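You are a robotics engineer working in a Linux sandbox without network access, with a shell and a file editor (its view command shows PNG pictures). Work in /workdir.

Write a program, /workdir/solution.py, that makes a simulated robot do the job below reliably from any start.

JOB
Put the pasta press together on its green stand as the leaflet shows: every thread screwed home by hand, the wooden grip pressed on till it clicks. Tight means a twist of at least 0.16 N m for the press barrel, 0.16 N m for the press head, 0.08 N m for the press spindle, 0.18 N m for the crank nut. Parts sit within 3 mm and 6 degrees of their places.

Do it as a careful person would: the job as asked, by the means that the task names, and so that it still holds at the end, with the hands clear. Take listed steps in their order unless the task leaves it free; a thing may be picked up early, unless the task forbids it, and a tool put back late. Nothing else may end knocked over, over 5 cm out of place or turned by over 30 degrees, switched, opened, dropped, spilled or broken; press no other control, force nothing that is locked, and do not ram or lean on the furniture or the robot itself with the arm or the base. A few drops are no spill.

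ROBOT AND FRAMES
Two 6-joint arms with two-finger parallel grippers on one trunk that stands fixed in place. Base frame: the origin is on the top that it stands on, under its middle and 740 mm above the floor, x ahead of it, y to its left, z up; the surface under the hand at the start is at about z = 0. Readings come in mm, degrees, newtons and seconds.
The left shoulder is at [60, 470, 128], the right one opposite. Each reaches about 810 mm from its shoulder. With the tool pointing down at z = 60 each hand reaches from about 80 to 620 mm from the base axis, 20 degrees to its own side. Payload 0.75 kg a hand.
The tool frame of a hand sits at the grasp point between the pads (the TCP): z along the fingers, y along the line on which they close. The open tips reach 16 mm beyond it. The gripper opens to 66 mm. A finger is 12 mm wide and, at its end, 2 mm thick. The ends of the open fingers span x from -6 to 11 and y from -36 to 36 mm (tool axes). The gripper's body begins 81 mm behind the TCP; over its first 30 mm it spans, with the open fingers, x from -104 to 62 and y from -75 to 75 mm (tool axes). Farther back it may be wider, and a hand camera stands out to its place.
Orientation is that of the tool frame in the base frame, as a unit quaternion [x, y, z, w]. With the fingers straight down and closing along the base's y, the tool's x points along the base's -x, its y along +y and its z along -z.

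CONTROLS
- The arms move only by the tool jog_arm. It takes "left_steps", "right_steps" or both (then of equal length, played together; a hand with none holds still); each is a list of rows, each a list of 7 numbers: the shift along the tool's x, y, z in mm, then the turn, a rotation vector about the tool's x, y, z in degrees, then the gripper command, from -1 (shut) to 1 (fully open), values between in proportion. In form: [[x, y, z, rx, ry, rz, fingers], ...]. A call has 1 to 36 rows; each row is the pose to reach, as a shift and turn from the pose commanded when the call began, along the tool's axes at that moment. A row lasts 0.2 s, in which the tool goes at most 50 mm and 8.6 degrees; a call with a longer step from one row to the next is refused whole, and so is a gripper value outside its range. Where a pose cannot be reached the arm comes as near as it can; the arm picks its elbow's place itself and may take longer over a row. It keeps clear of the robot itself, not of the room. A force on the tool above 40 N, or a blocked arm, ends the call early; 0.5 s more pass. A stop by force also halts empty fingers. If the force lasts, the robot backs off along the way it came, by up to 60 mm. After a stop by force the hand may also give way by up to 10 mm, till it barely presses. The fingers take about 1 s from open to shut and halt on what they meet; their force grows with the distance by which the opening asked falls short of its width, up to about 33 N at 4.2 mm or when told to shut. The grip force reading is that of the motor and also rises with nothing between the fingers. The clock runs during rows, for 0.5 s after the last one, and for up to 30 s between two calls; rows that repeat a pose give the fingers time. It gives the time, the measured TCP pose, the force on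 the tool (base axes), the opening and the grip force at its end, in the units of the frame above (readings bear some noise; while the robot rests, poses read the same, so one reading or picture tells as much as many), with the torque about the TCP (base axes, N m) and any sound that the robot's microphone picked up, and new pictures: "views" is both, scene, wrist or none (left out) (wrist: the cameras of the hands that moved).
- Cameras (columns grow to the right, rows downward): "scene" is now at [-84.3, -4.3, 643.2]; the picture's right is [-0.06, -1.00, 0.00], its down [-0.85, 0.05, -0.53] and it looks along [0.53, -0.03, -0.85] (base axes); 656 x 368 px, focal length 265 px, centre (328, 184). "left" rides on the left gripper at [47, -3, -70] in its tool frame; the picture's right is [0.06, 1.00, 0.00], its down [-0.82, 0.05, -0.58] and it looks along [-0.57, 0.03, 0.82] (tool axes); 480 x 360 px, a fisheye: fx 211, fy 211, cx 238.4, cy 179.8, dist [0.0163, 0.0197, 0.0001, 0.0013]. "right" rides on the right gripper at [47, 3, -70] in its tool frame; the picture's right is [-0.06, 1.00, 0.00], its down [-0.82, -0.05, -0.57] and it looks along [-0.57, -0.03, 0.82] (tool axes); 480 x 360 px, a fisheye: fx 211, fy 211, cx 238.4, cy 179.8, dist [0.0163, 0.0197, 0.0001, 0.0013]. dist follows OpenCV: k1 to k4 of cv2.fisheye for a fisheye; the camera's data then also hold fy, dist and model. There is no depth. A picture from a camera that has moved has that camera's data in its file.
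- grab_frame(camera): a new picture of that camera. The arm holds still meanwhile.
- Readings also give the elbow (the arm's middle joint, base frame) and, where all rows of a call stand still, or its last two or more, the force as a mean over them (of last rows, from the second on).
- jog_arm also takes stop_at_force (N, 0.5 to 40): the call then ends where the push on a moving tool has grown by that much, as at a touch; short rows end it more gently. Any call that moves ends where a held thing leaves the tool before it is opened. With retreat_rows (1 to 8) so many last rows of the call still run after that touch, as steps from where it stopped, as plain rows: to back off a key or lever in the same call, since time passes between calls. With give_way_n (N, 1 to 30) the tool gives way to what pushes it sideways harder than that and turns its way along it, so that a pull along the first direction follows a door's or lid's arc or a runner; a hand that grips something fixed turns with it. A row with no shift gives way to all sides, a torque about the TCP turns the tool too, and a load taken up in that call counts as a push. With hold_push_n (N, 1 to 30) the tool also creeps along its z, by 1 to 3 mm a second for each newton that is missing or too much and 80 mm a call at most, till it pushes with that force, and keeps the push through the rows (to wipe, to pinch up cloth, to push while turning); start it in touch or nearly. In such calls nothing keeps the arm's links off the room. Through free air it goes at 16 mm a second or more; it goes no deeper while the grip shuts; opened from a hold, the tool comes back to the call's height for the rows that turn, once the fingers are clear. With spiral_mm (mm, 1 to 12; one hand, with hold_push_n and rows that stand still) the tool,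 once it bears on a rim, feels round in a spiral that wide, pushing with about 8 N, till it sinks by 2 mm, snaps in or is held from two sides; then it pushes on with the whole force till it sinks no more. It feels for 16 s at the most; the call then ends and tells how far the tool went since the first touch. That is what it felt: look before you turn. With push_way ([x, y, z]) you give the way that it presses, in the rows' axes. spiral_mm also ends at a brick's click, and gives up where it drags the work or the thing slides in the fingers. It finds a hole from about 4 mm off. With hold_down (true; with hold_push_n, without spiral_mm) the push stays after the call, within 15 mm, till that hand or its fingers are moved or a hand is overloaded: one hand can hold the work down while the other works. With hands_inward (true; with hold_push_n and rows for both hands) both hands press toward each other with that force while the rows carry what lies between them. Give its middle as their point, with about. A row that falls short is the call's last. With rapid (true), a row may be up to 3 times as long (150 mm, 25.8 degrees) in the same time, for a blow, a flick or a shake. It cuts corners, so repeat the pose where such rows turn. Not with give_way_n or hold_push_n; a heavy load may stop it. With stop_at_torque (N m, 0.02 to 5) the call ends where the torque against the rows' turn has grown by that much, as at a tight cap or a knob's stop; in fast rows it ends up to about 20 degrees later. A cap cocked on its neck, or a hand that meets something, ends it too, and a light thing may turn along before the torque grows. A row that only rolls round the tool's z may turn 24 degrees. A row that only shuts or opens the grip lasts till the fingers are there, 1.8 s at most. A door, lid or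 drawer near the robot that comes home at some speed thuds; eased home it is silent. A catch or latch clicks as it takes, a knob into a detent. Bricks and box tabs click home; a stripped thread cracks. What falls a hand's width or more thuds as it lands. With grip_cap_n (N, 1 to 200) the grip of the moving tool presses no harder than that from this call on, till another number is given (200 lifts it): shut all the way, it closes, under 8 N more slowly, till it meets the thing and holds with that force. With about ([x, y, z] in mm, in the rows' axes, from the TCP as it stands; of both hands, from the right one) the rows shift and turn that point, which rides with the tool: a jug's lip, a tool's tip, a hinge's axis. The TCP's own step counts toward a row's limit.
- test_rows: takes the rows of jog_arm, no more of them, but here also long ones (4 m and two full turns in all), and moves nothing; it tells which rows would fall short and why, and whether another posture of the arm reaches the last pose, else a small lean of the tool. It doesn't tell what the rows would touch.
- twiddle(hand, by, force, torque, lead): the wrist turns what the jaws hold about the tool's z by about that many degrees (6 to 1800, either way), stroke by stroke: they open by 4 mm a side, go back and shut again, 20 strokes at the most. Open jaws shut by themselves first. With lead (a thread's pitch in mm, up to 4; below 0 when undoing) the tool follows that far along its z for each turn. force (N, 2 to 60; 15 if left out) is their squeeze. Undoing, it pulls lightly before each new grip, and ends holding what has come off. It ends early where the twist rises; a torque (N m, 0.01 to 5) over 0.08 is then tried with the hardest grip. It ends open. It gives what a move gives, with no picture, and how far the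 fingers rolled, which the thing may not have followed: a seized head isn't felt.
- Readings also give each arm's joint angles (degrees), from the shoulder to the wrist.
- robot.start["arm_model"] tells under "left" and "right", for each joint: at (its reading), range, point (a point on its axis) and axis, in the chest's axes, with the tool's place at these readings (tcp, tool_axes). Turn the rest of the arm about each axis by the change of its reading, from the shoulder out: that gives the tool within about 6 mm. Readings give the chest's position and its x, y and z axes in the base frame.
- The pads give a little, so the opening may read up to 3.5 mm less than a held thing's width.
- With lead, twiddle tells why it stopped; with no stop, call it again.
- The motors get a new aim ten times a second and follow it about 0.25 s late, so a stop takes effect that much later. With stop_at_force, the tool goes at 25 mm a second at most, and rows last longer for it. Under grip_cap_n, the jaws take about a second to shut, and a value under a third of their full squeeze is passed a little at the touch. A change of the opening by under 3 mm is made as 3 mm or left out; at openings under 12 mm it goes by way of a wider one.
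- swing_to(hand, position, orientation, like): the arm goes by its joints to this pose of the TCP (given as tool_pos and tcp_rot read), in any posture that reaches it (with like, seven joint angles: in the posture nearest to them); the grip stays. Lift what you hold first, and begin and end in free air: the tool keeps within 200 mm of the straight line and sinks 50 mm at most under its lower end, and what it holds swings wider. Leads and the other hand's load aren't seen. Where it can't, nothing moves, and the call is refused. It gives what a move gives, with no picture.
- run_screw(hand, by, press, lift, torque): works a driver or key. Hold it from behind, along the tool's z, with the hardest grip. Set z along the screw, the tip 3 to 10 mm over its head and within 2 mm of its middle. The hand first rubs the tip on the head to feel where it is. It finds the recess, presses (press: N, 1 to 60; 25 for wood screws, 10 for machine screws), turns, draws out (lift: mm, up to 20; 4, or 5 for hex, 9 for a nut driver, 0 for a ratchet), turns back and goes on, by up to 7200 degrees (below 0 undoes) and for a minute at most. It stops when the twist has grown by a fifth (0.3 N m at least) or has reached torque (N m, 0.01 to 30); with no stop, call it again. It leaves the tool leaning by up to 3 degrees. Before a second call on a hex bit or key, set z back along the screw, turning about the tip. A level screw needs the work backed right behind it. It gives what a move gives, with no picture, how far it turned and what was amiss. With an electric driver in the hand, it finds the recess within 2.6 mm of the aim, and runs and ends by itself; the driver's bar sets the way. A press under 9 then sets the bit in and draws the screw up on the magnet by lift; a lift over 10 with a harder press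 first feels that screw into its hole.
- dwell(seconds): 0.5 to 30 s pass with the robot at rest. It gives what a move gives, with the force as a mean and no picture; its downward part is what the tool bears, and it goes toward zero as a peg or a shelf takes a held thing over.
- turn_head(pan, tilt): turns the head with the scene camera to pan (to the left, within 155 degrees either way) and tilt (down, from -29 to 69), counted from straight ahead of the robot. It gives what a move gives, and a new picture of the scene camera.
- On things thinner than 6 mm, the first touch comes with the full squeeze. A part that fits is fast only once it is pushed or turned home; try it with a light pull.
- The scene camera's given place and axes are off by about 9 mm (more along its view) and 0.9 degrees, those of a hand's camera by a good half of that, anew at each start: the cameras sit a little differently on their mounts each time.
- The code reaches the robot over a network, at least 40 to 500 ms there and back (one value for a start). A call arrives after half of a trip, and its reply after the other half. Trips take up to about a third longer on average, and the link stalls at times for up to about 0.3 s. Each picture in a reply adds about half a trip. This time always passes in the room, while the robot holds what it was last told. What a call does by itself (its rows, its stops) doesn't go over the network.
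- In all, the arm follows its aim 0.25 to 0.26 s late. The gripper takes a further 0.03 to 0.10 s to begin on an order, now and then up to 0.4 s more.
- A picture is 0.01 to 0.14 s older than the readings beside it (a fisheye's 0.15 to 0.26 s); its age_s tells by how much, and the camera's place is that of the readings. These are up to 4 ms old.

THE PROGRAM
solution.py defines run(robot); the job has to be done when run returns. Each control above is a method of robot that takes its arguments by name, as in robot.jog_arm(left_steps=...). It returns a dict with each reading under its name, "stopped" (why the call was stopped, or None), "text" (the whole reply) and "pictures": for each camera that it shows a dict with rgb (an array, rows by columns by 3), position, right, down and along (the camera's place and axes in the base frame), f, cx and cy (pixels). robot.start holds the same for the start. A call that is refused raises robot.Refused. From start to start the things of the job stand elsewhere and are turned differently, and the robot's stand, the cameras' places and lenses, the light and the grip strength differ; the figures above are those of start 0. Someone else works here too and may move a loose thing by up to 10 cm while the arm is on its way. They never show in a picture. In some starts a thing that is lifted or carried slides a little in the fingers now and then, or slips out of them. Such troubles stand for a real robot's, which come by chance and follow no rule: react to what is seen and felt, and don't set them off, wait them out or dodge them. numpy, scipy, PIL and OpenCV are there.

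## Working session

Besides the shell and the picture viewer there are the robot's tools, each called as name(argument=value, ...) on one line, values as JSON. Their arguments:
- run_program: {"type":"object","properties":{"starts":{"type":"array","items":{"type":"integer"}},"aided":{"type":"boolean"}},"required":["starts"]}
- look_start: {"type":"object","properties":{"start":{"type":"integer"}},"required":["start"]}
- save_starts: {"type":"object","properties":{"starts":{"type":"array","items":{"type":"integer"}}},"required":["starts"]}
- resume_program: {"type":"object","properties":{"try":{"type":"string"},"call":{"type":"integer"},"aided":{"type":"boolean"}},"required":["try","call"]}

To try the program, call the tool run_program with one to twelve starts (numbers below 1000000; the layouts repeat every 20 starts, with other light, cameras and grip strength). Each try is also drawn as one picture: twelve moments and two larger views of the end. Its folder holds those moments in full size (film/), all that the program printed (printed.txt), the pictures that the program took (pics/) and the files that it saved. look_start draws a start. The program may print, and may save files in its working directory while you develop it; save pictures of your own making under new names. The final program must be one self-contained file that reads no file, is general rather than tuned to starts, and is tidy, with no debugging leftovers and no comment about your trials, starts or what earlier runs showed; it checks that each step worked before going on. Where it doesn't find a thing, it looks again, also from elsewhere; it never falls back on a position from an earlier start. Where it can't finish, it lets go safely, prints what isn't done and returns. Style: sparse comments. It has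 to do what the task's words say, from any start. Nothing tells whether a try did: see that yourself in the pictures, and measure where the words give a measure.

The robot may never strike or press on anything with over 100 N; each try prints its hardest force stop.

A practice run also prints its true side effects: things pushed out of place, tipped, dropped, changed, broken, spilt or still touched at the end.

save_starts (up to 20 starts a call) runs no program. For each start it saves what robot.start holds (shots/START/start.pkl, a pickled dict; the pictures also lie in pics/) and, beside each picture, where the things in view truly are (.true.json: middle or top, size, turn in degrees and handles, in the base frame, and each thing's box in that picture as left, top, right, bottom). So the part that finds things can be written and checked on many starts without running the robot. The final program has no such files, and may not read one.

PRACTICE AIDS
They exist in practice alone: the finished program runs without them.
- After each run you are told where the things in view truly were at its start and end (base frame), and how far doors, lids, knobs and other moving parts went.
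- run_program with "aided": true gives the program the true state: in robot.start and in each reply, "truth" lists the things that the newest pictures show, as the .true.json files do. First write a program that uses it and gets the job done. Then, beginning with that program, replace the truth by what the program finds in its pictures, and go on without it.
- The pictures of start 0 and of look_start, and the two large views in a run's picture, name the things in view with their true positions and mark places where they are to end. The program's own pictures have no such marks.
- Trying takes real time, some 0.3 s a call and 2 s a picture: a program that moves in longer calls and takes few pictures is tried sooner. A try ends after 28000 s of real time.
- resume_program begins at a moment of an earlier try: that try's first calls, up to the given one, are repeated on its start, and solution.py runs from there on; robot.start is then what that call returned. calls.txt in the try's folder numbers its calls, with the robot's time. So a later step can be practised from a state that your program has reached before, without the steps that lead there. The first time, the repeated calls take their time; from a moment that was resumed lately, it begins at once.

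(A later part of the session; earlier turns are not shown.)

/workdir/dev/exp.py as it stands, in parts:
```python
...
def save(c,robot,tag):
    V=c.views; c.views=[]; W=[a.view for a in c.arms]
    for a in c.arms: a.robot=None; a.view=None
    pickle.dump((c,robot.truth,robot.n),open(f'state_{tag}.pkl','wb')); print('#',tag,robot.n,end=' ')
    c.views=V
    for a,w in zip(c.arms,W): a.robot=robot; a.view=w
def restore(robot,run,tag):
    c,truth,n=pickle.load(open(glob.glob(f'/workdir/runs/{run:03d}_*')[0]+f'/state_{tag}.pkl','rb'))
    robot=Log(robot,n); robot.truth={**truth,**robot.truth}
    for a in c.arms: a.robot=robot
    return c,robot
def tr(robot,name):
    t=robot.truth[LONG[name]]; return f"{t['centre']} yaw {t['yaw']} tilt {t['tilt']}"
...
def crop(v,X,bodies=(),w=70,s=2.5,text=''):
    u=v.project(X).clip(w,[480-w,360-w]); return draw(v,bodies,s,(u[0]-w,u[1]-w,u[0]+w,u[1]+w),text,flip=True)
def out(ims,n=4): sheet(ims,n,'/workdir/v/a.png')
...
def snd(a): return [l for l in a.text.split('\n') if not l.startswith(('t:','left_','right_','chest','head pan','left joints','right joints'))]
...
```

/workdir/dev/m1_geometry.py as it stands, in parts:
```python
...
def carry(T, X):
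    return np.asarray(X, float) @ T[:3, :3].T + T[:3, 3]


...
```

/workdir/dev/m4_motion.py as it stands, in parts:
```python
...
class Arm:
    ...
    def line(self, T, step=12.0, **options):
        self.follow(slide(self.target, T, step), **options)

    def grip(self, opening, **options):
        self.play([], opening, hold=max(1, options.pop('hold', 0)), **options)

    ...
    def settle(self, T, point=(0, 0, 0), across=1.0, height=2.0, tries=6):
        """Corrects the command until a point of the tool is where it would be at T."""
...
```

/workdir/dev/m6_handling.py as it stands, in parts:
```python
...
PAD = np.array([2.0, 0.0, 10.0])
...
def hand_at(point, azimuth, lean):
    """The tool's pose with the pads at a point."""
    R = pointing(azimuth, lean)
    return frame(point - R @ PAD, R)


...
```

```bash
cd /workdir && cat dev/m4_motion.py dev/m5_survey.py
```

```text
from m3_vision import *


# ---------------------------------------------------------------- motion

class Trouble(Exception):
    """A step did not go as planned."""


class Room:
    """Where things are believed to be."""

    def __init__(self):
        self.poses = {}
        self.fixtures = [(SHAPES['mast'], frame())] + [(SHAPES['foot'], frame(shoulder(h) * [1, 1, 0])) for h in SIDE]

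    def bodies(self, skip=()):
        return self.fixtures + [(SHAPES[name], T) for name, T in self.poses.items() if name not in skip]

    def clearance(self, X, skip=(), table=True, most=40):
        least = min(X[:, 2].min(), most) if table else most
        low, high = X.min(0), X.max(0)
        for shape, T in self.bodies(skip):
            middle = carry(T, shape.middle)
            if np.linalg.norm(middle - np.clip(middle, low, high)) < shape.size + least:
                near = X[((X - middle) ** 2).sum(1) < (shape.size + max(least, 0)) ** 2]
                if len(near):
                    least = min(least, shape.distance(carry(inv(T), near)).min())
        return least


OPEN = 66.0
FRICTION = np.array([0.08, 0.55, 0.4, 0.18, 0.22, 0.18]) * DEG
STILL = np.eye(4)


def slide(A, B, step, turn=6.0):
    """Poses along the straight way from A to B, without A."""
    twist = between(A, B)
    n = int(max(np.linalg.norm(twist[:3]) / step, np.linalg.norm(twist[3:]) / DEG / turn)) + 1
    return [nudged(A, twist * i / n) for i in range(1, n + 1)]


class Arm:
    """One arm. Poses are true ones; joint errors, sag and friction are made up for in the commands."""

    def __init__(self, robot, room, hand):
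        self.robot, self.room, self.hand = robot, room, hand
        self.nominal, self.links = Linkage(hand), Linkage(hand)
        self.errors, self.trim, self.way = np.zeros(15), np.zeros(6), np.zeros(6)
        self.opening, self.held, self.grasp, self.view = OPEN, None, None, None
        self.note(robot.start)
        picture = robot.start['pictures'][hand]
        axes = Rotation.from_matrix(np.transpose([picture['right'], picture['down'], picture['along']]))
        self.mount = inv(self.read_pose) @ frame(picture['position'], axes.as_matrix())
        self.command, self.aim = self.read_pose, self.read_joints

    def correct(self, errors):
        self.aim = self.aim + errors[:6] - self.errors[:6]
        self.errors, self.links = errors, Linkage(self.hand, errors[12:])

    def note(self, reply):
        h = self.hand
        self.read_pose = frame(reply[h + '_tool_pos'], Rotation.from_quat(reply[h + '_tcp_rot']).as_matrix())
        self.read_joints, self.gap = self.nominal.inverse(self.read_pose), reply[h + '_finger_gap']
        self.force = np.array(reply.get(h + '_mean force', reply[h + '_contact_force']))
        self.torque, self.stopped = np.array(reply[h + '_wrist_torque']), reply.get('stopped')
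        self.text = reply.get('text', '')

    @property
    def joints(self):
        return self.read_joints + self.errors[:6]

    @property
    def tool(self):
        return self.links.forward(self.joints)

    @property
    def target(self):
        return self.links.forward(self.aim)

    def commanded(self, q):
        self.way = np.clip(self.way + (q - self.aim) / (0.1 * DEG), -1, 1)
        self.aim = q
        reach = np.linalg.norm((self.links.forward(q)[:3, 3] - shoulder(self.hand))[:2])
        sag = np.array([0, reach / 450, 0.3, 0, 0, 0]) * DEG
        return self.nominal.forward(q - self.errors[:6] - sag + self.trim + FRICTION * self.way)

    def play(self, path, opening=None, hold=0, look=False, **options):
        """Runs a path of joint vectors, one a row."""
        self.opening = self.opening if opening is None else opening
        steps, last = [], self.command
        for q in list(path) + [path[-1] if len(path) else self.aim] * max(hold, 2 * look):
            steps += [(T, q, self.way) for T in slide(last, self.commanded(q), 49, 8.5)]
            last = steps[-1][0]
        for first in range(0, len(steps), 36):
            batch, start = steps[first:first + 36], self.command
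            rows = [between(STILL, inv(start) @ T) / [1, 1, 1, DEG, DEG, DEG] for T, _, _ in batch]
            rows = [[*row.round(3).tolist(), float(2 * self.opening / OPEN - 1)] for row in rows]
            if look and first + 36 >= len(steps):
                options['views'] = 'wrist'
            reply = self.robot.jog_arm(**{self.hand + '_steps': rows}, **options)
            self.note(reply)
            self.command = batch[-1][0]
            if self.stopped:
                self.resume(start, batch)
                break
        if look:
            self.view = View(self, (reply.get('pictures') or self.robot.grab_frame(camera=self.hand)['pictures'])[self.hand])

    def resume(self, start, batch):
        """After a stop the command stands where the tool got to along the rows."""
        ways = [(T, q, way) for before, (after, q, way) in zip([start] + [step[0] for step in batch], batch)
                for T in slide(before, after, 0.5, 0.5)]
        self.command, _, self.way = min(ways, key=lambda step: np.linalg.norm(
            between(step[0], self.read_pose) * [1, 1, 1, 300, 300, 300]))
        if 'now the measured one' in self.text:
            self.command = self.read_pose
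        self.aim = self.joints
        self.trim = np.zeros(6)
        self.trim = self.nominal.inverse(self.command) - self.nominal.inverse(self.commanded(self.aim))

    def follow(self, poses, **options):
        self.play([self.links.inverse(T) for T in poses], **options)

    def line(self, T, step=12.0, **options):
        self.follow(slide(self.target, T, step), **options)

    def grip(self, opening, **options):
        self.play([], opening, hold=max(1, options.pop('hold', 0)), **options)

    def cloud(self, opening=None, load=True):
        parts = [GRIPPER.cloud, fingers(round(self.opening if opening is None else opening)).cloud]
        if self.held and load:
            parts.append(carry(inv(self.grasp), SHAPES[self.held].cloud))
        return np.vstack(parts)

    def clearance(self, path, cloud, skip=(), table=True):
        """The least distance of hand and forearm from the room's things along a path of joint vectors."""
        chains = [self.links.chain(q) for q in path]
        hand = np.vstack([carry(T, cloud) for T, _, _ in chains])
        links = np.vstack([np.linspace(at[2], at[4], 8) for _, at, _ in chains])
        return min(self.room.clearance(hand, skip, table), self.room.clearance(links, skip, most=78) - 38)

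    def sweep(self, a, b, step=32.0):
        """Joint vectors from a to b, eased in and out, without a."""
        poses = [self.links.forward(q) for q in np.linspace(a, b, 7)]
        twists = np.array([between(A, B) for A, B in zip(poses, poses[1:])])
        rate = np.maximum(np.linalg.norm(twists[:, :3], axis=1) / step, np.linalg.norm(twists[:, 3:], axis=1) / DEG / 7.6)
        n = int(6 * rate.max()) + 1
        pace = np.cumsum([0.5] + [1] * (n - 1) + [0.5, 0.15])
        return [a + (b - a) * t for t in pace / pace[-1]]

    def travel(self, T, **options):
        """Goes through free air to T, round whatever is in the way."""
        start, goal, cloud = self.aim, self.links.inverse(T), self.cloud()
        ends = [self.clearance([q], cloud) for q in (start, goal)]

        def free(a, b):
            path = self.sweep(a, b, 22)
            need = [min(20, ends[0] - 1 + 0.25 * np.linalg.norm(self.links.forward(q)[:3, 3] - self.target[:3, 3]),
                        ends[1] - 1 + 0.25 * np.linalg.norm(self.links.forward(q)[:3, 3] - T[:3, 3])) for q in path]
            return all(self.clearance([q], cloud) >= least for q, least in zip(path, need))

        def raised(q, by):
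            pose = shifted(self.links.forward(q), by * UP)
            return np.clip(self.links.inverse(pose), JOINT_LOW, JOINT_HIGH)

        def routes():
            yield []
            for by in (50, 100, 170):
                yield [raised((start + goal) / 2, by)]
                yield [raised(start, by), raised(goal, by)]
            rng = np.random.default_rng(0)
            for _ in range(150):
                yield [np.clip(raised(q, rng.uniform(20, 220)) + rng.normal(0, 0.2, 6) * [1, 0.7, 0.7, 1, 1, 1],
                               JOINT_LOW, JOINT_HIGH) for q in (start, goal)]

        for stops in routes():
            legs = list(zip([start] + stops, stops + [goal]))
            if all(free(a, b) for a, b in legs):
                self.trim = np.zeros(6)
                self.play([q for a, b in legs for q in self.sweep(a, b)], **options)
                if self.stopped:
                    raise Trouble(f'the {self.hand} arm was stopped on its way')
                return
        raise Trouble(f'the {self.hand} arm has no free way')

    def settle(self, T, point=(0, 0, 0), across=1.0, height=2.0, tries=6):
        """Corrects the command until a point of the tool is where it would be at T."""
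        goal = self.links.inverse(T)
        for _ in range(tries):
            tool, at, axes = self.links.chain(self.joints)
            miss = carry(T, point) - carry(tool, point)
            turn = np.linalg.norm(between(tool, T)[3:])
            if np.linalg.norm(miss[:2]) < across and abs(miss[2]) < height and turn < 1.5 * DEG:
                return True
            change = goal - self.joints
            if np.linalg.norm(miss[:2]) < 3 and abs(miss[2]) < height and turn < 1.5 * DEG:
                # Shoulder and elbow move in jerks, so the last bit is left to the other joints.
                J = np.cross(axes, carry(tool, point) - at).T[:2] * [0.4, 0, 0, 1, 1, 0]
                change = J.T @ np.linalg.solve(J @ J.T + 100 * np.eye(2), miss[:2]) * [0.4, 0, 0, 1, 1, 0]
            self.way = np.clip(self.way + change / (0.1 * DEG), -1, 1)
            self.trim = self.trim + self.aim + 0.9 * change - goal
            self.aim = goal
            self.play([], hold=1)
        return False
from m4_motion import *


# ---------------------------------------------------------------- looking round

class Cell:
    """The two arms and what they know of the room."""

    def __init__(self, robot):
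        self.room = Room()
        self.arms = [Arm(robot, self.room, hand) for hand in SIDE]
        self.views, self.busy = [], None

    def park(self, arm):
        side = SIDE[arm.hand]
        arm.travel(frame((270, 500 * side, 250), pointing(10 * DEG * side, 10 * DEG)))

    def use(self, arm):
        """Clears the other arm away."""
        for other in self.arms:
            if other is not arm and self.busy in (None, other):
                self.park(other)
        self.busy = arm

    def look_at(self, arm, X, distance, elevation, swing=0):
        """A view with X in the free part of the picture, from about this side, or None."""
        to = X - shoulder(arm.hand)
        for extra, lower in [(e, l) for l in (0, 12, -12, 25) for e in (0, -20, 20, -45, 45, -80, 80)]:
            azimuth, down = np.arctan2(to[1], to[0]) + (swing + extra) * DEG, min(elevation - lower, 90) * DEG
            R = pointing(azimuth, 77 * DEG - down)
            eye = X - distance * rz(azimuth) @ [np.cos(down), 0, -np.sin(down)]
            T = frame(eye - R @ arm.mount[:3, 3], R)
            q = arm.links.inverse(T)
            if leeway(q) > 0 and arm.clearance([q], arm.cloud(OPEN)) > 30:
                self.use(arm)
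                arm.travel(T, opening=OPEN, look=True)
                return arm.view
        return None

    def overview(self, arm, lane):
        self.use(arm)
        for x, lean in ((390, 22), (290, 3), (160, -3)):
            T = frame((x, lane * SIDE[arm.hand], 250), pointing(0, lean * DEG))
            if leeway(arm.links.inverse(T)) > 0:
                arm.travel(T, opening=OPEN, look=True)
                self.views.append(arm.view)

    def find_stand(self):
        for lane in (200, 90, 310):
            first = len(self.views)
            for arm in self.arms:
                self.overview(arm, lane)
            fits = [fit for fit in map(spot_stand, self.views[first:]) if fit and fit.score > 0.6 and fit.count > 60]
            if fits:
                return fits
        raise Trouble('the green stand is nowhere to be seen')

    def survey(self):
        """Finds the stand, and calibrates both arms on it and on their own fingertips."""
        poses = self.room.poses
        poses['leaflet'] = frame((440, 0, 0))
        fits = self.find_stand()
        tips = [Fit(view, fingertips(view.gap), view.tool, spread(5, 0.7), reach=24, hidden=False) for view in self.views]
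        tips = [fit for fit in tips if fit.score > 0.8]
        best = max(fits, key=lambda fit: fit.score * fit.count).pose
        poses['stand'] = frame(best[:3, 3] * [1, 1, 0], rz(wrap(yaw_of(best), np.pi)))
        fits = [fit for fit in fits if np.linalg.norm(between(fit.pose, best)[:2]) < 70]
        for fit in fits:
            fit.pose = fit.pose @ frame(R=rz(np.pi * round((yaw_of(fit.pose) - yaw_of(poses['stand'])) / np.pi)))
        for arm in self.arms[::-1]:
            for distance, elevation, swing in ((300, 65, 0), (240, 75, 70), (200, 45, 45), (230, 35, 0), (200, 50, -45),
                                               (240, 75, -80), (190, 65, -10)):
                poses['stand'] = self.recalibrate(fits, tips)
                view = self.look_at(arm, poses['stand'][:3, 3] + 35 * UP, distance, elevation, swing)
                if view:
                    self.views.append(view)
                    fit = Fit(view, SHAPES['stand'], poses['stand'], spread(8, 3), reach=12)
                    fit = fit if fit.score > 0.7 else spot_stand(view)
                    if fit and fit.score > 0.7 and abs(between(fit.pose, poses['stand'])[5]) < 0.3:
                        fits.append(fit)
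        poses['stand'] = self.recalibrate(fits, tips)
        fits = [Fit(view, SHAPES['stand'], poses['stand'], spread(4, 1)) for view in self.views]
        fits = [fit for fit in fits if fit.score > 0.7 and fit.count > 40]
        if any(sum(fit.view.arm is arm for fit in fits) < 3 for arm in self.arms):
            raise Trouble('the cameras cannot be calibrated on the stand')
        poses['stand'] = self.recalibrate(fits, tips)
        leaflet = spot_leaflet(self.views[:8], self.room.bodies(['leaflet']))
        if leaflet is not None:
            poses['leaflet'] = leaflet
        self.locate(list(LOOSE), self.views)

    def recalibrate(self, fits, tips):
        stand = calibrate(self.arms, self.room.poses['stand'], fits, tips)
        for view in self.views:
            view.place()
        return stand

    def confirm(self, name, pose, views, slack=1.0):
        """The likeness of a thing at about this pose over the views that show the place, and its fitted pose."""
        shape, others, good, marks = SHAPES[name], self.room.bodies([name]), [], []
        middle = carry(pose, shape.middle)
        if name == 'spindle':
            yaw = np.arctan2(pose[1, 2], pose[0, 2])
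            return spot_spindle(views, others, middle[:2], (5 * slack,) * 2, yaw + np.linspace(-5, 5, 7) * slack * DEG, 1.0)
        basis = spread((2 * slack, 2 * slack, 0.8), (0.3, 0.3, 3 * slack), about=middle - pose[:3, 3])
        for view in views:
            far = np.linalg.norm(middle - view.eye)
            if far < 480 and view.inside(view.project(middle)):
                fit = Fit(view, shape, pose, basis, others, reach=12 if far < 100 * slack else 6)
                like, part = likeness(name, fit)
                if part > 0.4:
                    marks.append((like, (part / far) ** 2))
                    good += [fit] * int(like > 0.5)
        return (np.average([m[0] for m in marks], weights=[m[1] for m in marks]) if marks else None,
                fuse(good) if good else pose)

    def locate(self, names, views):
        """Enters those of the things into the room that the views show."""
        poses = self.room.poses
        for name in names:
            poses.pop(name, None)
        others = self.room.bodies()
        frees = [view.free(others) for view in views]
        for name in sorted(names, key=lambda name: (name == 'spindle', -SHAPES[name].size)):
            if name == 'spindle':
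                score, pose = spot_spindle(views, self.room.bodies(), (280, 0), (330, 520), np.arange(0, 360, 6) * DEG)
                if score > 0.68:
                    poses[name] = pose
                continue
            found = [c for view, free in zip(views, frees) for c in spot(view, name, others, free)]
            tried = []
            for like, fit in sorted(found, key=lambda c: -c[0]):
                ends = carry(fit.pose, [(0, 0, 0), 2 * fit.shape.middle])
                fresh = all(np.abs(ends - earlier).max() > 12 for _, _, earlier in tried)
                if like > 0.45 and len(tried) < 4 and fresh and self.room.clearance(ends.mean(0)[None], table=False) > 0:
                    score, pose = self.confirm(name, fit.pose, views)
                    tried.append((score or 0, pose, ends))
            score, pose, _ = max(tried, key=lambda t: t[0], default=(0, None, None))
            if score > 0.66:
                poses[name] = pose

    def search(self, name, near):
        """Looks the table over for a thing, outward from a point."""
        grid = np.array([(x, y, 12.0) for x in range(-30, 621, 50) for y in range(-500, 551, 50)])
        for distance, swing in ((270, 0), (200, 60)):
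            todo = np.array([X for X in grid if self.room.clearance(X[None], table=False) > 5])
            while len(todo):
                index = np.argmin(np.linalg.norm(todo - near, axis=1))
                X, todo = todo[index], np.delete(todo, index, 0)
                arms = sorted((arm for arm in self.arms if not arm.held), key=lambda arm: -SIDE[arm.hand] * X[1])
                view = next(filter(None, (self.look_at(arm, X, distance, 82, swing) for arm in arms)), None)
                if view is None:
                    continue
                self.locate([n for n in LOOSE if n not in self.room.poses and n not in (a.held for a in self.arms)], [view])
                if name in self.room.poses:
                    return
                free = cv2.erode(view.free(self.room.bodies()), np.ones((25, 25)))
                seen = sample(free, view.project(todo)[:, None])[:, 0, 0] > 0.9 if len(todo) else []
                todo = todo[~(seen & (np.linalg.norm(todo - view.eye, axis=1) < 1.35 * distance))]
        raise Trouble(f'the {name} is nowhere to be seen')
```

```bash
cd /workdir && cat dev/m6_handling.py dev/exp.py dev/devtools.py dev/logger.py dev/sheet.py solution.py
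```

```text
from m5_survey import *


# ---------------------------------------------------------------- picking up and putting down

PAD = np.array([2.0, 0.0, 10.0])

# Where the pads take each part (in its own frame), and how wide it is there.
HOLDS = {
    'die': ((0, 0, 12), 40.2),
    'barrel': ((0, 0, 74), 45.7),
    'piston': ((0, 0, 53), 36.8),
    'head': ((0, 0, 30), 25.8),
    'spindle': ((0, 0, 50), 25.0),
    'crank': ((27, 0, 9), 16.2),
    'nut': ((0, 0, 10), 25.0),
    'grip': ((0, 0, 36), 23.7),
}


def hand_at(point, azimuth, lean):
    """The tool's pose with the pads at a point."""
    R = pointing(azimuth, lean)
    return frame(point - R @ PAD, R)


def upright(T):
    return T[2, 2] > 0.7


def tidy(name, T):
    """A round part's pose with its free turn fixed: x level with the base's, or straight down if it lies."""
    if name == 'crank':
        return frame(T[:3, 3], rz(yaw_of(T)))
    if upright(T):
        return frame(T[:3, 3])
    tilt = next(tilt for tilt, _ in LOOSE[name][1] if tilt)
    return frame(T[:3, 3], rz(np.arctan2(T[1, 2], T[0, 2])) @ ry(tilt * DEG))


class Handler(Cell):
    def refit(self, arm, name, slack):
        """Checks a loose thing's place in the arm's last view."""
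        like, pose = self.confirm(name, self.room.poses[name], [arm.view], slack)
        if like is None or like < 0.6:
            return False
        self.room.poses[name] = pose
        return True

    def in_hand(self, arm, slack=1.0):
        """Fits the held part in the arm's last view."""
        name, tool = arm.held, arm.view.tool
        guess = tool @ inv(arm.grasp)
        basis = spread(np.array([1.5, 0.5, 1.5]) * slack, np.array([0.7, 2.5, 0.7]) * slack, tool[:3, :3],
                       about=carry(tool, PAD) - guess[:3, 3])
        return Fit(arm.view, SHAPES[name], guess, basis, self.room.bodies([name]), reach=12)

    def pick(self, arm, name, grasp, opening):
        poses = self.room.poses
        self.use(arm)
        arm.travel(shifted(tidy(name, poses[name]) @ grasp, 60 * UP), opening=opening, look=True)
        if not self.refit(arm, name, 2):
            raise Trouble(f'the {name} is not where it was')
        arm.line(shifted(tidy(name, poses[name]) @ grasp, 16 * UP), look=True)
        if not self.refit(arm, name, 1):
            raise Trouble(f'the {name} is not where it was')
        T = tidy(name, poses[name]) @ grasp
        arm.settle(shifted(T, 12 * UP), PAD, 1.2, 2.5)
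        arm.line(T, 4)
        arm.settle(T, PAD, 1.2, 1.5)
        arm.grip(0)
        if abs(arm.gap + 1.5 - HOLDS[name][1]) > 4:
            raise Trouble(f'the fingers missed the {name}')
        part = inv(arm.tool) @ tidy(name, poses.pop(name))
        part[1, 3] -= carry(part, HOLDS[name][0])[1]
        arm.held, arm.grasp = name, inv(part)
        arm.line(shifted(T, 45 * UP), look=True)
        fit = self.in_hand(arm)
        arm.grasp = inv(fit.pose) @ arm.view.tool
        return fit
"""dev helpers for experiments inside a run"""
import sys; sys.path.insert(0,'/workdir/dev')
import pickle, time, glob, os
from m6_handling import *
from devtools import NAME, MID, true_pose, draw, sheet
from logger import Log
np.set_printoptions(precision=1, suppress=True, linewidth=170)
LONG={v:k for k,v in NAME.items()}
def save(c,robot,tag):
    V=c.views; c.views=[]; W=[a.view for a in c.arms]
    for a in c.arms: a.robot=None; a.view=None
    pickle.dump((c,robot.truth,robot.n),open(f'state_{tag}.pkl','wb')); print('#',tag,robot.n,end=' ')
    c.views=V
    for a,w in zip(c.arms,W): a.robot=robot; a.view=w
def restore(robot,run,tag):
    c,truth,n=pickle.load(open(glob.glob(f'/workdir/runs/{run:03d}_*')[0]+f'/state_{tag}.pkl','rb'))
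    robot=Log(robot,n); robot.truth={**truth,**robot.truth}
    for a in c.arms: a.robot=robot
    return c,robot
def tr(robot,name):
    t=robot.truth[LONG[name]]; return f"{t['centre']} yaw {t['yaw']} tilt {t['tilt']}"
def st(a):
    e=between(a.target,a.tool); return f"pad {carry(a.tool,PAD)} err {e[:3]} F {a.force} Tz {a.torque[2]:.2f} gap {a.gap}"+(f' STOP {a.stopped[:70]}' if a.stopped else '')+''.join(' '+l for l in a.text.split('\n') if 'sound' in l.lower() or 'heard' in l.lower())
def azim(a,X): d=X-a.links.base; return np.arctan2(d[1],d[0])
def choose(c,a,name,leans,opening):
    P=tidy(name,c.room.poses[name]); best=None
    for lean in leans:
        for az in (np.arange(-180,180,15) if upright(P) and name!='crank' else (0,180)):
            g=hand_at(HOLDS[name][0],az*DEG,lean*DEG); T=P@g; Q=[a.links.inverse(shifted(T,h*UP)) for h in (0,30,60)]
            if min(map(leeway,Q))<0 or a.clearance(Q,a.cloud(opening),[name],False)<5 or carry(T,a.cloud(opening))[:,2].min()<1: continue
            cost=abs(Q[0][3])+abs(Q[0][5])
            if best is None or cost<best[0]: best=(cost,g,lean,az)
        if best: print(name,a.hand,'lean',best[2],'az',best[3]); return best[1]
def observe(c,b,X,dist=170,elev=15,az=None):
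    az=azim(b,X) if az is None else az*DEG; R=pointing(az,(77-elev)*DEG); eye=X-dist*rz(az)@[np.cos(elev*DEG),0,-np.sin(elev*DEG)]
    b.travel(frame(eye-R@b.mount[:3,3],R),opening=OPEN)
def snap(robot,b,tag):
    robot.tag=tag; b.view=View(b,robot.grab_frame(camera=b.hand)['pictures'][b.hand]); return b.view
def crop(v,X,bodies=(),w=70,s=2.5,text=''):
    u=v.project(X).clip(w,[480-w,360-w]); return draw(v,bodies,s,(u[0]-w,u[1]-w,u[0]+w,u[1]+w),text,flip=True)
def out(ims,n=4): sheet(ims,n,'/workdir/v/a.png')
def over(a,c,z,az):
    """tool pose that holds the part upright on the press axis with its origin at z, the tips toward az"""
    T=frame((*c.room.poses['stand'][:2,3],z))@a.grasp
    return spun(T,c.room.poses['stand'][:3,3],az-np.arctan2(-T[0,1],T[1,1]))
def part(a): return a.tool@inv(a.grasp)
def stroke(a,X,angle,pitch=0,step=7.0,**opts):
    T=a.target; n=int(abs(angle)/step)+1
    a.follow([shifted(spun(T,X,-angle*DEG*i/n),-pitch*angle/360*i/n*UP) for i in range(1,n+1)],**opts)
def azof(T): return np.arctan2(-T[0,1],T[1,1])
def tru(robot,name):
    t=robot.truth[LONG[name]]; return {k:v for k,v in t.items() if k not in('name','size','box')}
def snd(a): return [l for l in a.text.split('\n') if not l.startswith(('t:','left_','right_','chest','head pan','left joints','right joints'))]
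def st(a):
    e=between(a.target,a.tool); return f"pad {carry(a.tool,PAD)} err {e[:3]} F {a.force} Tz {a.torque[2]:.2f} gap {a.gap} "+' '.join(snd(a))[:150]
def hover(c,a,name,z,az,ims=None,under=('stand',)):
    X=c.room.poses['stand'][:3,3]
    a.travel(over(a,c,z,az),look=True); f=c.in_hand(a); print('in hand',round(f.score,2),f.count,between(part(a),f.pose)*[1,1,1,57,57,57]); a.grasp=inv(f.pose)@a.view.tool; F=[f]
    for u in under:
        P=c.room.poses[u]; g=Fit(a.view,SHAPES[u],P,spread(1.5,.1),[(SHAPES[name],f.pose)]+c.room.bodies([u])); print(u,round(g.score,2),g.count,between(P,g.pose)*[1,1,1,57,57,57]); F.append(g)
    if ims is not None: ims.append(crop(a.view,f.pose[:3,3],F,w=110,s=1.6,text=name))
def foot(a): return carry(inv(a.grasp),(0,0,0))
def regrip(c,a,name,z,az,lean,extra=11):
    X=c.room.poses['stand'][:3,3]
    a.grip(min(66,HOLDS[name][1]+extra))
    T=hand_at(X+(z+HOLDS[name][0][2])*UP,azof(a.target),lean*DEG); back=wrap(az-azof(T)); n=int(abs(back)/DEG/7.5)+1
    a.follow([spun(T,X,back*i/n) for i in range(n+1)]); a.settle(a.target,PAD); a.grip(0)
    a.held=name; a.grasp=inv(frame(X+z*UP))@a.tool
def screw(c,robot,a,b,name,lean,pitch,torque,half=60,most=14):
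    X=c.room.poses['stand'][:3,3]; az=azim(a,X)+half*DEG; total=0
    for k in range(most):
        if k: regrip(c,a,name,part(a)[2,3],az,lean)
        save(c,robot,f'{name}{k}'); a0=azof(a.tool)
        stroke(a,X,np.degrees(wrap(azof(a.target)-az))+2*half,pitch,hold=1,stop_at_torque=torque); snap(robot,b,f'turn {k}'); total+=np.degrees(wrap(a0-azof(a.tool)))
        print(round(total),part(a)[2,3].round(1),'Fz',a.force[2],'Tz',a.torque[2],a.gap,robot.truth[LONG[name]]['centre'][2],robot.truth[LONG[name]]['yaw'],snd(a))
        if a.stopped: break
def probe(c,robot,a,b,name,steps):
    X=c.room.poses['stand'][:3,3]; az=azof(a.tool)
    for s in steps:
        stroke(a,X,s,0,hold=2); snap(robot,b,'probe'); t=robot.truth[LONG[name]]
        print(s,np.degrees(wrap(azof(a.tool)-az)).round(1),'Tz',a.torque[2],'gap',a.gap,t['yaw'],t['centre'][2],snd(a))
def unwarp(v,P,zr=(-8,92),w=18,s=11,grid=5):
    """picture on the plane through the part's axis that faces the camera; z to the right"""
    ax=P[:3,2]; n=unit(np.cross(ax,carry(P,(0,0,np.mean(zr)))-v.eye))
    Z,Y=np.meshgrid(np.arange(zr[0]*s,zr[1]*s)/s,np.arange(-w*s,w*s)/s)
    uv=v.project(P[:3,3]+Z[...,None]*ax+Y[...,None]*n).astype(np.float32)
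    im=cv2.remap(v.rgb,uv[...,0],uv[...,1],cv2.INTER_CUBIC)
    for z in range(int(np.ceil(zr[0]/grid))*grid,zr[1],grid):
        x=int((z-zr[0])*s); cv2.line(im,(x,0),(x,14),(255,0,0),1); cv2.line(im,(x,w*s-3),(x,w*s+3),(255,0,0),1); cv2.putText(im,str(z),(x-8,26),0,.4,(255,0,0))
    for y in range(-(w//grid)*grid,w,grid):
        for x in range(0,im.shape[1],grid*s): cv2.circle(im,(x+int((np.ceil(zr[0]/grid)*grid-zr[0])*s),int((y+w)*s)),1,(0,0,255),-1)
    return im
import sys; sys.path.insert(0,'/workdir/dev')
from m3_vision import *
from logger import load
from sheet import sheet, label
import pickle, time
np.set_printoptions(precision=2,suppress=True,linewidth=170)
def tool_of(r,h): return frame(r[h+'_tool_pos'],Rotation.from_quat(r[h+'_tcp_rot']).as_matrix())
def cam_of(p): return frame(p['position'],Rotation.from_matrix(np.array([p['right'],p['down'],p['along']]).T).as_matrix())
class FakeArm:
    def __init__(s,start,h):
        s.hand=h; s.errors=np.zeros(15); s.links=Linkage(h); s.mount=inv(tool_of(start,h))@cam_of(start['pictures'][h])
    def correct(s,e): s.errors=e; s.links=Linkage(s.hand,e[12:])
def views_of(run):
    L=load(run); A={h:FakeArm(L[0][2],h) for h in SIDE}; V=[]; truth={}
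    for i,(n,kw,r,tag) in enumerate(L):
        if 't' in r: st=r
        for t in r.get('truth') or []: truth[t['name']]=t
        for h,p in (r.get('pictures') or {}).items():
            if h in SIDE and i:
                a=A[h]; a.read_joints=Linkage(h).inverse(tool_of(st,h)); a.gap=st[h+'_finger_gap']; v=View(a,p); v.i=i; v.tag=tag; v.truth=dict(truth); V.append(v)
    return A,V
COL=[(255,0,255),(0,255,255),(0,255,0),(255,255,0),(255,0,0),(0,0,255)]
def draw(view,bodies,s=2,crop=None,text='',flip=False,gamma=1):
    rgb=view.rgb if gamma==1 else (255*(view.rgb/255)**gamma).astype(np.uint8)
    im=cv2.resize(rgb,None,fx=s,fy=s,interpolation=cv2.INTER_CUBIC)
    for k,b in enumerate(bodies):
        uv=view.contour(b.shape,b.pose,b.others)[2] if isinstance(b,Fit) else view.contour(b[0],b[1],b[2] if len(b)>2 else [(view.fingers,view.tool)])[2]
        for p in uv: cv2.circle(im,tuple(np.round(((p+.5)*s-.5)*16).astype(int)),12,COL[k%6],-1,cv2.LINE_AA,4)
    if crop: im=im[int(crop[1]*s):int(crop[3]*s),int(crop[0]*s):int(crop[2]*s)]
    return label(im[::-1,::-1] if flip else im,text)
NAME={'spaghetti die':'die','blue piston':'piston','press crank':'crank','press barrel':'barrel','press head':'head','crank nut':'nut','wooden crank grip':'grip','spindle holder':'holder','press spindle':'spindle','pasta press leaflet':'leaflet'}
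MID=dict(die=(0,0,8),piston=(0,0,31),crank=(36.5,0,17),barrel=(0,0,52.5),head=(0,0,17),nut=(0,0,7),grip=(0,0,26),holder=(0,0,16),spindle=(0,0,42))
def true_pose(t):
    k=NAME[t['name']]
    if k=='leaflet':
        R=rz(np.radians(t['yaw']+90)); return frame(np.array(t['centre'])*[1,1,0]-R@[88,0,0],R)
    R=rz(np.radians(t['yaw']))@ry(np.radians(t['tilt'] if k!='grip' else -t['tilt']))
    return frame(np.array(t['centre'])-R@MID[k],R)
import pickle, zlib
class Log:
    def __init__(self, robot, first=0):
        self._r = robot; self.start = robot.start; self.Refused = robot.Refused
        self._f = open('log.pkl', 'wb'); self.n = first; self.tag = ''; self.extra = None; self.truth = {}; self.last = robot.start
        self._put('start', {}, robot.start)
    def _put(self, name, kw, r):
        for t in r.get('truth') or []: self.truth[t['name']] = t
        pickle.dump((name, dict(kw, extra=self.extra, n=self.n), r, self.tag), self._f); self._f.flush()
    def __getattr__(self, name):
        if name.startswith('_'): raise AttributeError(name)
        def call(**kw):
            try:
                r = getattr(self._r, name)(**kw)
            except self._r.Refused as e:
                self._put(name, kw, {'refused': str(e)}); raise
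            self.n += 1
            if 't' in r: self.last = r
            self._put(name, kw, r)
            return r
        return call
def load(d):
    import glob
    if isinstance(d, int): d = sorted(glob.glob(f'/workdir/runs/{d:03d}_*'))[0]
    out = []
    with open(d + '/log.pkl', 'rb') as f:
        while True:
            try: out.append(pickle.load(f))
            except (EOFError, pickle.UnpicklingError): return out
import sys; sys.path.insert(0,'/workdir/dev')
from logger import load
import cv2, numpy as np
def sheet(ims, cols, path='/workdir/v/a.png'):
    h=max(i.shape[0] for i in ims); w=max(i.shape[1] for i in ims)
    ims=[np.pad(i,((0,h-i.shape[0]),(0,w-i.shape[1]),(0,0))) for i in ims]
    while len(ims)%cols: ims.append(ims[0]*0)
    cv2.imwrite(path,np.vstack([np.hstack(ims[i:i+cols]) for i in range(0,len(ims),cols)])[:,:,::-1])
def label(im,t):
    im=np.ascontiguousarray(im); cv2.putText(im,str(t),(4,16),0,0.5,(255,0,255),1,cv2.LINE_AA); return im
if __name__=='__main__':
    import argparse
    a=argparse.ArgumentParser(); a.add_argument('run',type=int); a.add_argument('-r',default='1:9999'); a.add_argument('-c',default='0,0,480,360')
    a.add_argument('-s',type=float,default=1); a.add_argument('-n',type=int,default=4); a.add_argument('-t',default=''); a.add_argument('-i',default=''); a.add_argument('-cam',default='')
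    a=a.parse_args(); lo,hi=map(int,a.r.split(':')); x0,y0,x1,y1=map(int,a.c.split(',')); ims=[]
    for i,(n,kw,r,tag) in enumerate(load(a.run)):
        if lo<=i<=hi and a.t in tag and (not a.i or str(i) in a.i.split(',')):
            for c,p in (r.get('pictures') or {}).items():
                if a.cam and c!=a.cam: continue
                im=cv2.resize(p['rgb'][y0:y1,x0:x1][::-1,::-1],None,fx=a.s,fy=a.s,interpolation=cv2.INTER_CUBIC)
                ims.append(label(im,f'{i} {c[0]} {tag}'))
    print(len(ims)); sheet(ims,a.n)
import sys; sys.path.insert(0, '/workdir/dev')
from exp import *

def run(robot):
    if robot.start['left_finger_gap'] < 10: return print('lost')
    c, robot = restore(robot, 28, 'crank')
    a, b = c.arms; S = c.room.poses['stand']; X = S[:3, 3]; ims = []; P = c.room.poses
    yaw = -69 * DEG
    G = lambda z, u=0, v=0, w=0: frame(X + z * UP + rz(yaw) @ [u, v, 0], rz(yaw + w * DEG)) @ a.grasp
    rep = lambda t: print(t, rz(-yaw) @ (part(a)[:3, 3] - X), np.degrees(yaw_of(part(a)) - yaw).round(1), 'F', rz(-yaw) @ a.force, tr(robot, 'crank'), snd(a))
    a.line(G(244), 2, hold=1); rep('above')
    a.line(G(238.5), 1.5, look=True); rep('touch'); ims.append(crop(a.view, X + 245 * UP, w=50, s=3.2))
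    for k in range(12):
        t = (np.arange(4) + 1 + 4 * k) / 16 * 2 * np.pi
        a.follow([G(238.5, -2 * np.sin(s), 0.7 * np.sin(2.5 * s)) for s in t], look=k % 4 == 3); rep(k)
        if part(a)[2, 3] < 239.5: break
    a.line(G(226), 2, look=True); rep('down'); ims.append(crop(a.view, X + 245 * UP, w=50, s=3.2))
    save(c, robot, 'crank_on'); out(ims, 4)
```

View /workdir/v/a.png

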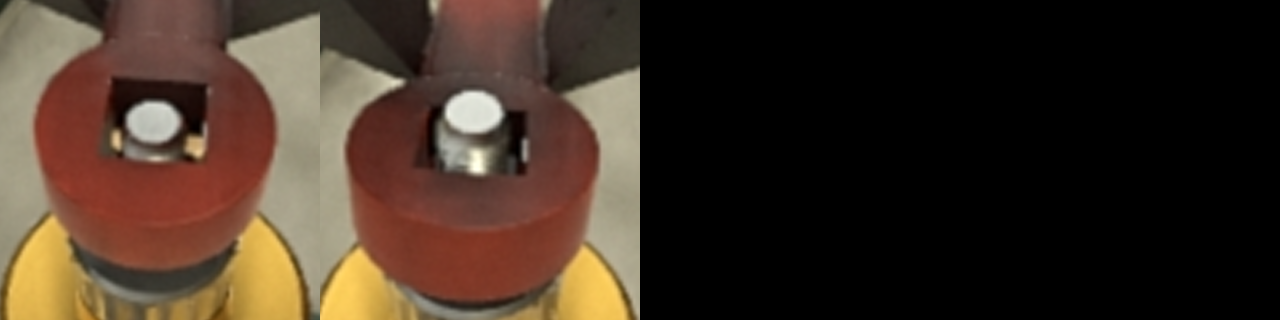

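```bash
cd /workdir && cat runs/029_start9/printed.txt; cat runs/028_start9/printed.txt; ls runs/029_start9 runs/029_start9/*/ ; cat shots/9/*scene*.true.json 2>/dev/null | head -50; ls shots/9 shots/9/*
```

```text
above [  0.6   0.4 242.8] -0.2 F [3.2 0.7 1.8] [314.0, 43.0, 257.0] yaw -69.0 tilt 0 []
touch [  0.4   0.5 241.1] -0.0 F [4.  0.8 4.7] [314.0, 44.0, 256.0] yaw -69.0 tilt 1 []
0 [ -0.7   0.4 240. ] -0.2 F [4.3 1.2 3.7] [313.0, 45.0, 255.0] yaw -69.0 tilt 2 []
1 [ -0.6   0.4 240. ] -0.1 F [-8.  -0.9 -2.2] [314.0, 44.0, 254.0] yaw -69.0 tilt 2 []
2 [ -0.1   0.7 240.1] 0.0 F [-12.   -2.2  -0.9] [314.0, 44.0, 254.0] yaw -69.0 tilt 2 []
3 [ -0.1   0.8 240. ] 0.1 F [4.  0.7 3.7] [314.0, 44.0, 255.0] yaw -69.0 tilt 2 []
4 [ -0.8   0.5 239.1] 0.1 F [3.9 1.1 3. ] [314.0, 45.0, 254.0] yaw -69.0 tilt 2 []
down [ -0.7   0.7 230.7] 0.1 F [-3.1 -0.7  9.5] [314.0, 44.0, 244.0] yaw -69.0 tilt 13 []
# crank_on 427 [300.0, 80.0, 212.0] yaw -69.0 tilt 0
crank left lean 20 az 0
in hand 0.9258934554476473 209 [27.7  0.1  8.9] pad [ 214.6 -101.    49.3] err [ 0.1  1.4 -8.2] F [ 0.6 -2.  -4.5] Tz 0.00 gap 17.5 
yaw -69.0
in hand 0.9259438456670936 [-0.   0.1 -0.   0.4  0.2  0.2]
head 0.8347625676622019 112 [ 1.2 -0.2 -3.6]
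# crank 419 258 [  0.4   0.1 258.2] -69.4 pad [310.7  52.6 267.3] err [0.3 0.  0.2] F [-2.7  4.  -4.6] Tz 0.02 gap 17.5  [313.0, 44.0, 273.0] yaw -69.0 tilt 1
245 [  1.   -0.2 243.9] -69.1 pad [311.4  52.4 252.9] err [ 1.  -0.2 -1.2] F [ 2.5 -3.6  1.8] Tz 0.02 gap 17.5  [314.0, 44.0, 259.0] yaw -69.0 tilt 0
241 [  1.2  -0.1 242.4] -68.9 pad [311.6  52.6 251.7] err [1.1 0.1 1.6] F [ 2.1 -3.5  4.1] Tz 0.04 gap 17.5  [314.0, 44.0, 258.0] yaw -69.0 tilt 1
237 [  1.1  -0.  240.9] -69.0 pad [311.5  52.7 250.3] err [1.  0.2 4.2] F [ 2.3 -3.4  5.1] Tz -0.01 gap 17.5  [315.0, 44.0, 256.0] yaw -69.0 tilt 1
233 [  1.1   0.1 237.8] -69.0 pad [311.6  52.9 247.4] err [1.  0.4 5.2] F [ 1.6 -3.3  5.7] Tz 0.00 gap 17.5  [315.0, 43.0, 252.0] yaw -69.0 tilt 5
226 [  0.4   1.1 231.3] -68.9 pad [310.9  53.8 240.7] err [0.3 1.3 5.6] F [ 0.5 -0.1  3.3] Tz 0.05 gap 17.5  [314.0, 44.0, 244.0] yaw -69.0 tilt 12
# crank_on 425 runs/029_start9:
calls.txt
film
film.png
log.pkl
pics
printed.txt
solution.py
state_crank_on.pkl

runs/029_start9/film/:
00_678s.png
01_678s.png
02_678s.png
03_714s.png
04_714s.png
05_714s.png
06_714s.png
07_714s.png
08_714s.png
09_730s.png
10_730s.png
11_730s.png

runs/029_start9/pics/:
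481_left.json
481_left.png
485_left.json
485_left.png
487_left.json
487_left.png
shots/9/start.pkl

shots/9:
pics
start.pkl

shots/9/pics:
000_left.json
000_left.png
000_left.true.json
000_right.json
000_right.png
000_right.true.json
000_scene.json
000_scene.png
000_scene.true.json
```

```bash
cd /workdir && cat > solution.py <<'EOF'
import sys; sys.path.insert(0, '/workdir/dev')
from exp import *

def run(robot):
    if robot.start['left_finger_gap'] < 10: return print('lost')
    c, robot = restore(robot, 29, 'crank_on')
    a, b = c.arms; S = c.room.poses['stand']; X = S[:3, 3]; ims = []; P = c.room.poses
    yaw = -69 * DEG
    H = lambda u, z: hand_at(X + z * UP + rz(yaw) @ [u, 0, 0], yaw, 20 * DEG)
    rep = lambda t: print(t, rz(-yaw) @ (carry(a.tool, PAD) - X), 'F', rz(-yaw) @ a.force, a.gap, tr(robot, 'crank'), snd(a))
    pic = lambda: ims.append(crop(a.view, X + 245 * UP, w=60, s=2.6))
    a.grip(34, look=True); a.held = None; rep('open'); pic()
    a.line(H(28, 268), 6); a.line(H(2, 268), 6); a.settle(H(2, 264), PAD); a.grip(15, look=True); rep('over'); pic()
    for z in (256, 250, 244, 238):
        a.line(H(2, z), 2, look=True); rep(z)
    pic()
    a.line(H(2, 290), 6, look=True); rep('up'); pic()
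    save(c, robot, 'crank_done'); out(ims, 4)
EOF
```

```text
(no output)
```

resume_program(try="029_start9", call=427, aided=true)

```text
start 9: the program ran to its end; ended at 749 s after 10 calls; force stops 0; side effects: none; picture: runs/030_start9/film.png
truly, at the start (base frame, mm): spaghetti die middle [413.0, 121.0, 8.0], turned -66.0 degrees; blue piston middle [327.0, 252.0, 31.0], turned 19.0 degrees; press crank middle [224.0, -106.0, 17.0], turned -31.0 degrees; press barrel middle [398.0, 354.0, 27.0], turned -122.0 degrees; press head middle [180.0, 298.0, 17.0], turned -81.0 degrees; press spindle middle [146.0, 122.0, 13.0], turned -136.0 degrees; crank nut middle [288.0, -214.0, 7.0], turned 107.0 degrees; wooden crank grip middle [185.0, 32.0, 12.0], turned 124.0 degrees; spindle holder middle [370.0, -70.0, 16.0], turned -90.0 degrees; pasta press leaflet middle [582.0, 53.0, 133.0], turned -87.0 degrees
truly, at the end (base frame, mm): press crank middle [314.0, 45.0, 245.0], turned -69.0 degrees; press barrel middle [300.0, 80.0, 136.0], turned -28.0 degrees; press head middle [300.0, 80.0, 194.0], turned -23.0 degrees; press spindle middle [300.0, 80.0, 212.0], turned -69.0 degrees; crank nut middle [288.0, -214.0, 7.0], turned 107.0 degrees; wooden crank grip middle [185.0, 32.0, 12.0], turned 124.0 degrees; spindle holder middle [370.0, -70.0, 16.0], turned -90.0 degrees; pasta press leaflet middle [582.0, 53.0, 133.0], turned -87.0 degrees
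open [ 27.    1.  240.3] F [-0.9 -0.1 -0.3] 34.6 [314.0, 44.0, 244.0] yaw -69.0 tilt 13 []
over [  1.5   0.1 264. ] F [4.3 0.5 1.3] 15.4 [314.0, 44.0, 244.0] yaw -69.0 tilt 13 []
256 [  2.    0.8 256. ] F [5.7 1.4 2.2] 15.4 [314.0, 44.0, 244.0] yaw -69.0 tilt 13 []
250 [  2.    0.7 255.9] F [6.1 1.6 6.1] 15.4 [314.0, 44.0, 244.0] yaw -69.0 tilt 13 []
244 [  2.1   0.6 255.6] F [4.8 0.7 9.1] 15.4 [314.0, 44.0, 244.0] yaw -69.0 tilt 12 []
238 [  1.7   0.6 254.2] F [ 3.5  0.5 11.2] 15.4 [314.0, 45.0, 245.0] yaw -69.0 tilt 8 []
up [  1.    0.2 291.5] F [-4.5 -0.9 -3. ] 15.4 [314.0, 45.0, 245.0] yaw -69.0 tilt 5 []
# crank_done 437
```

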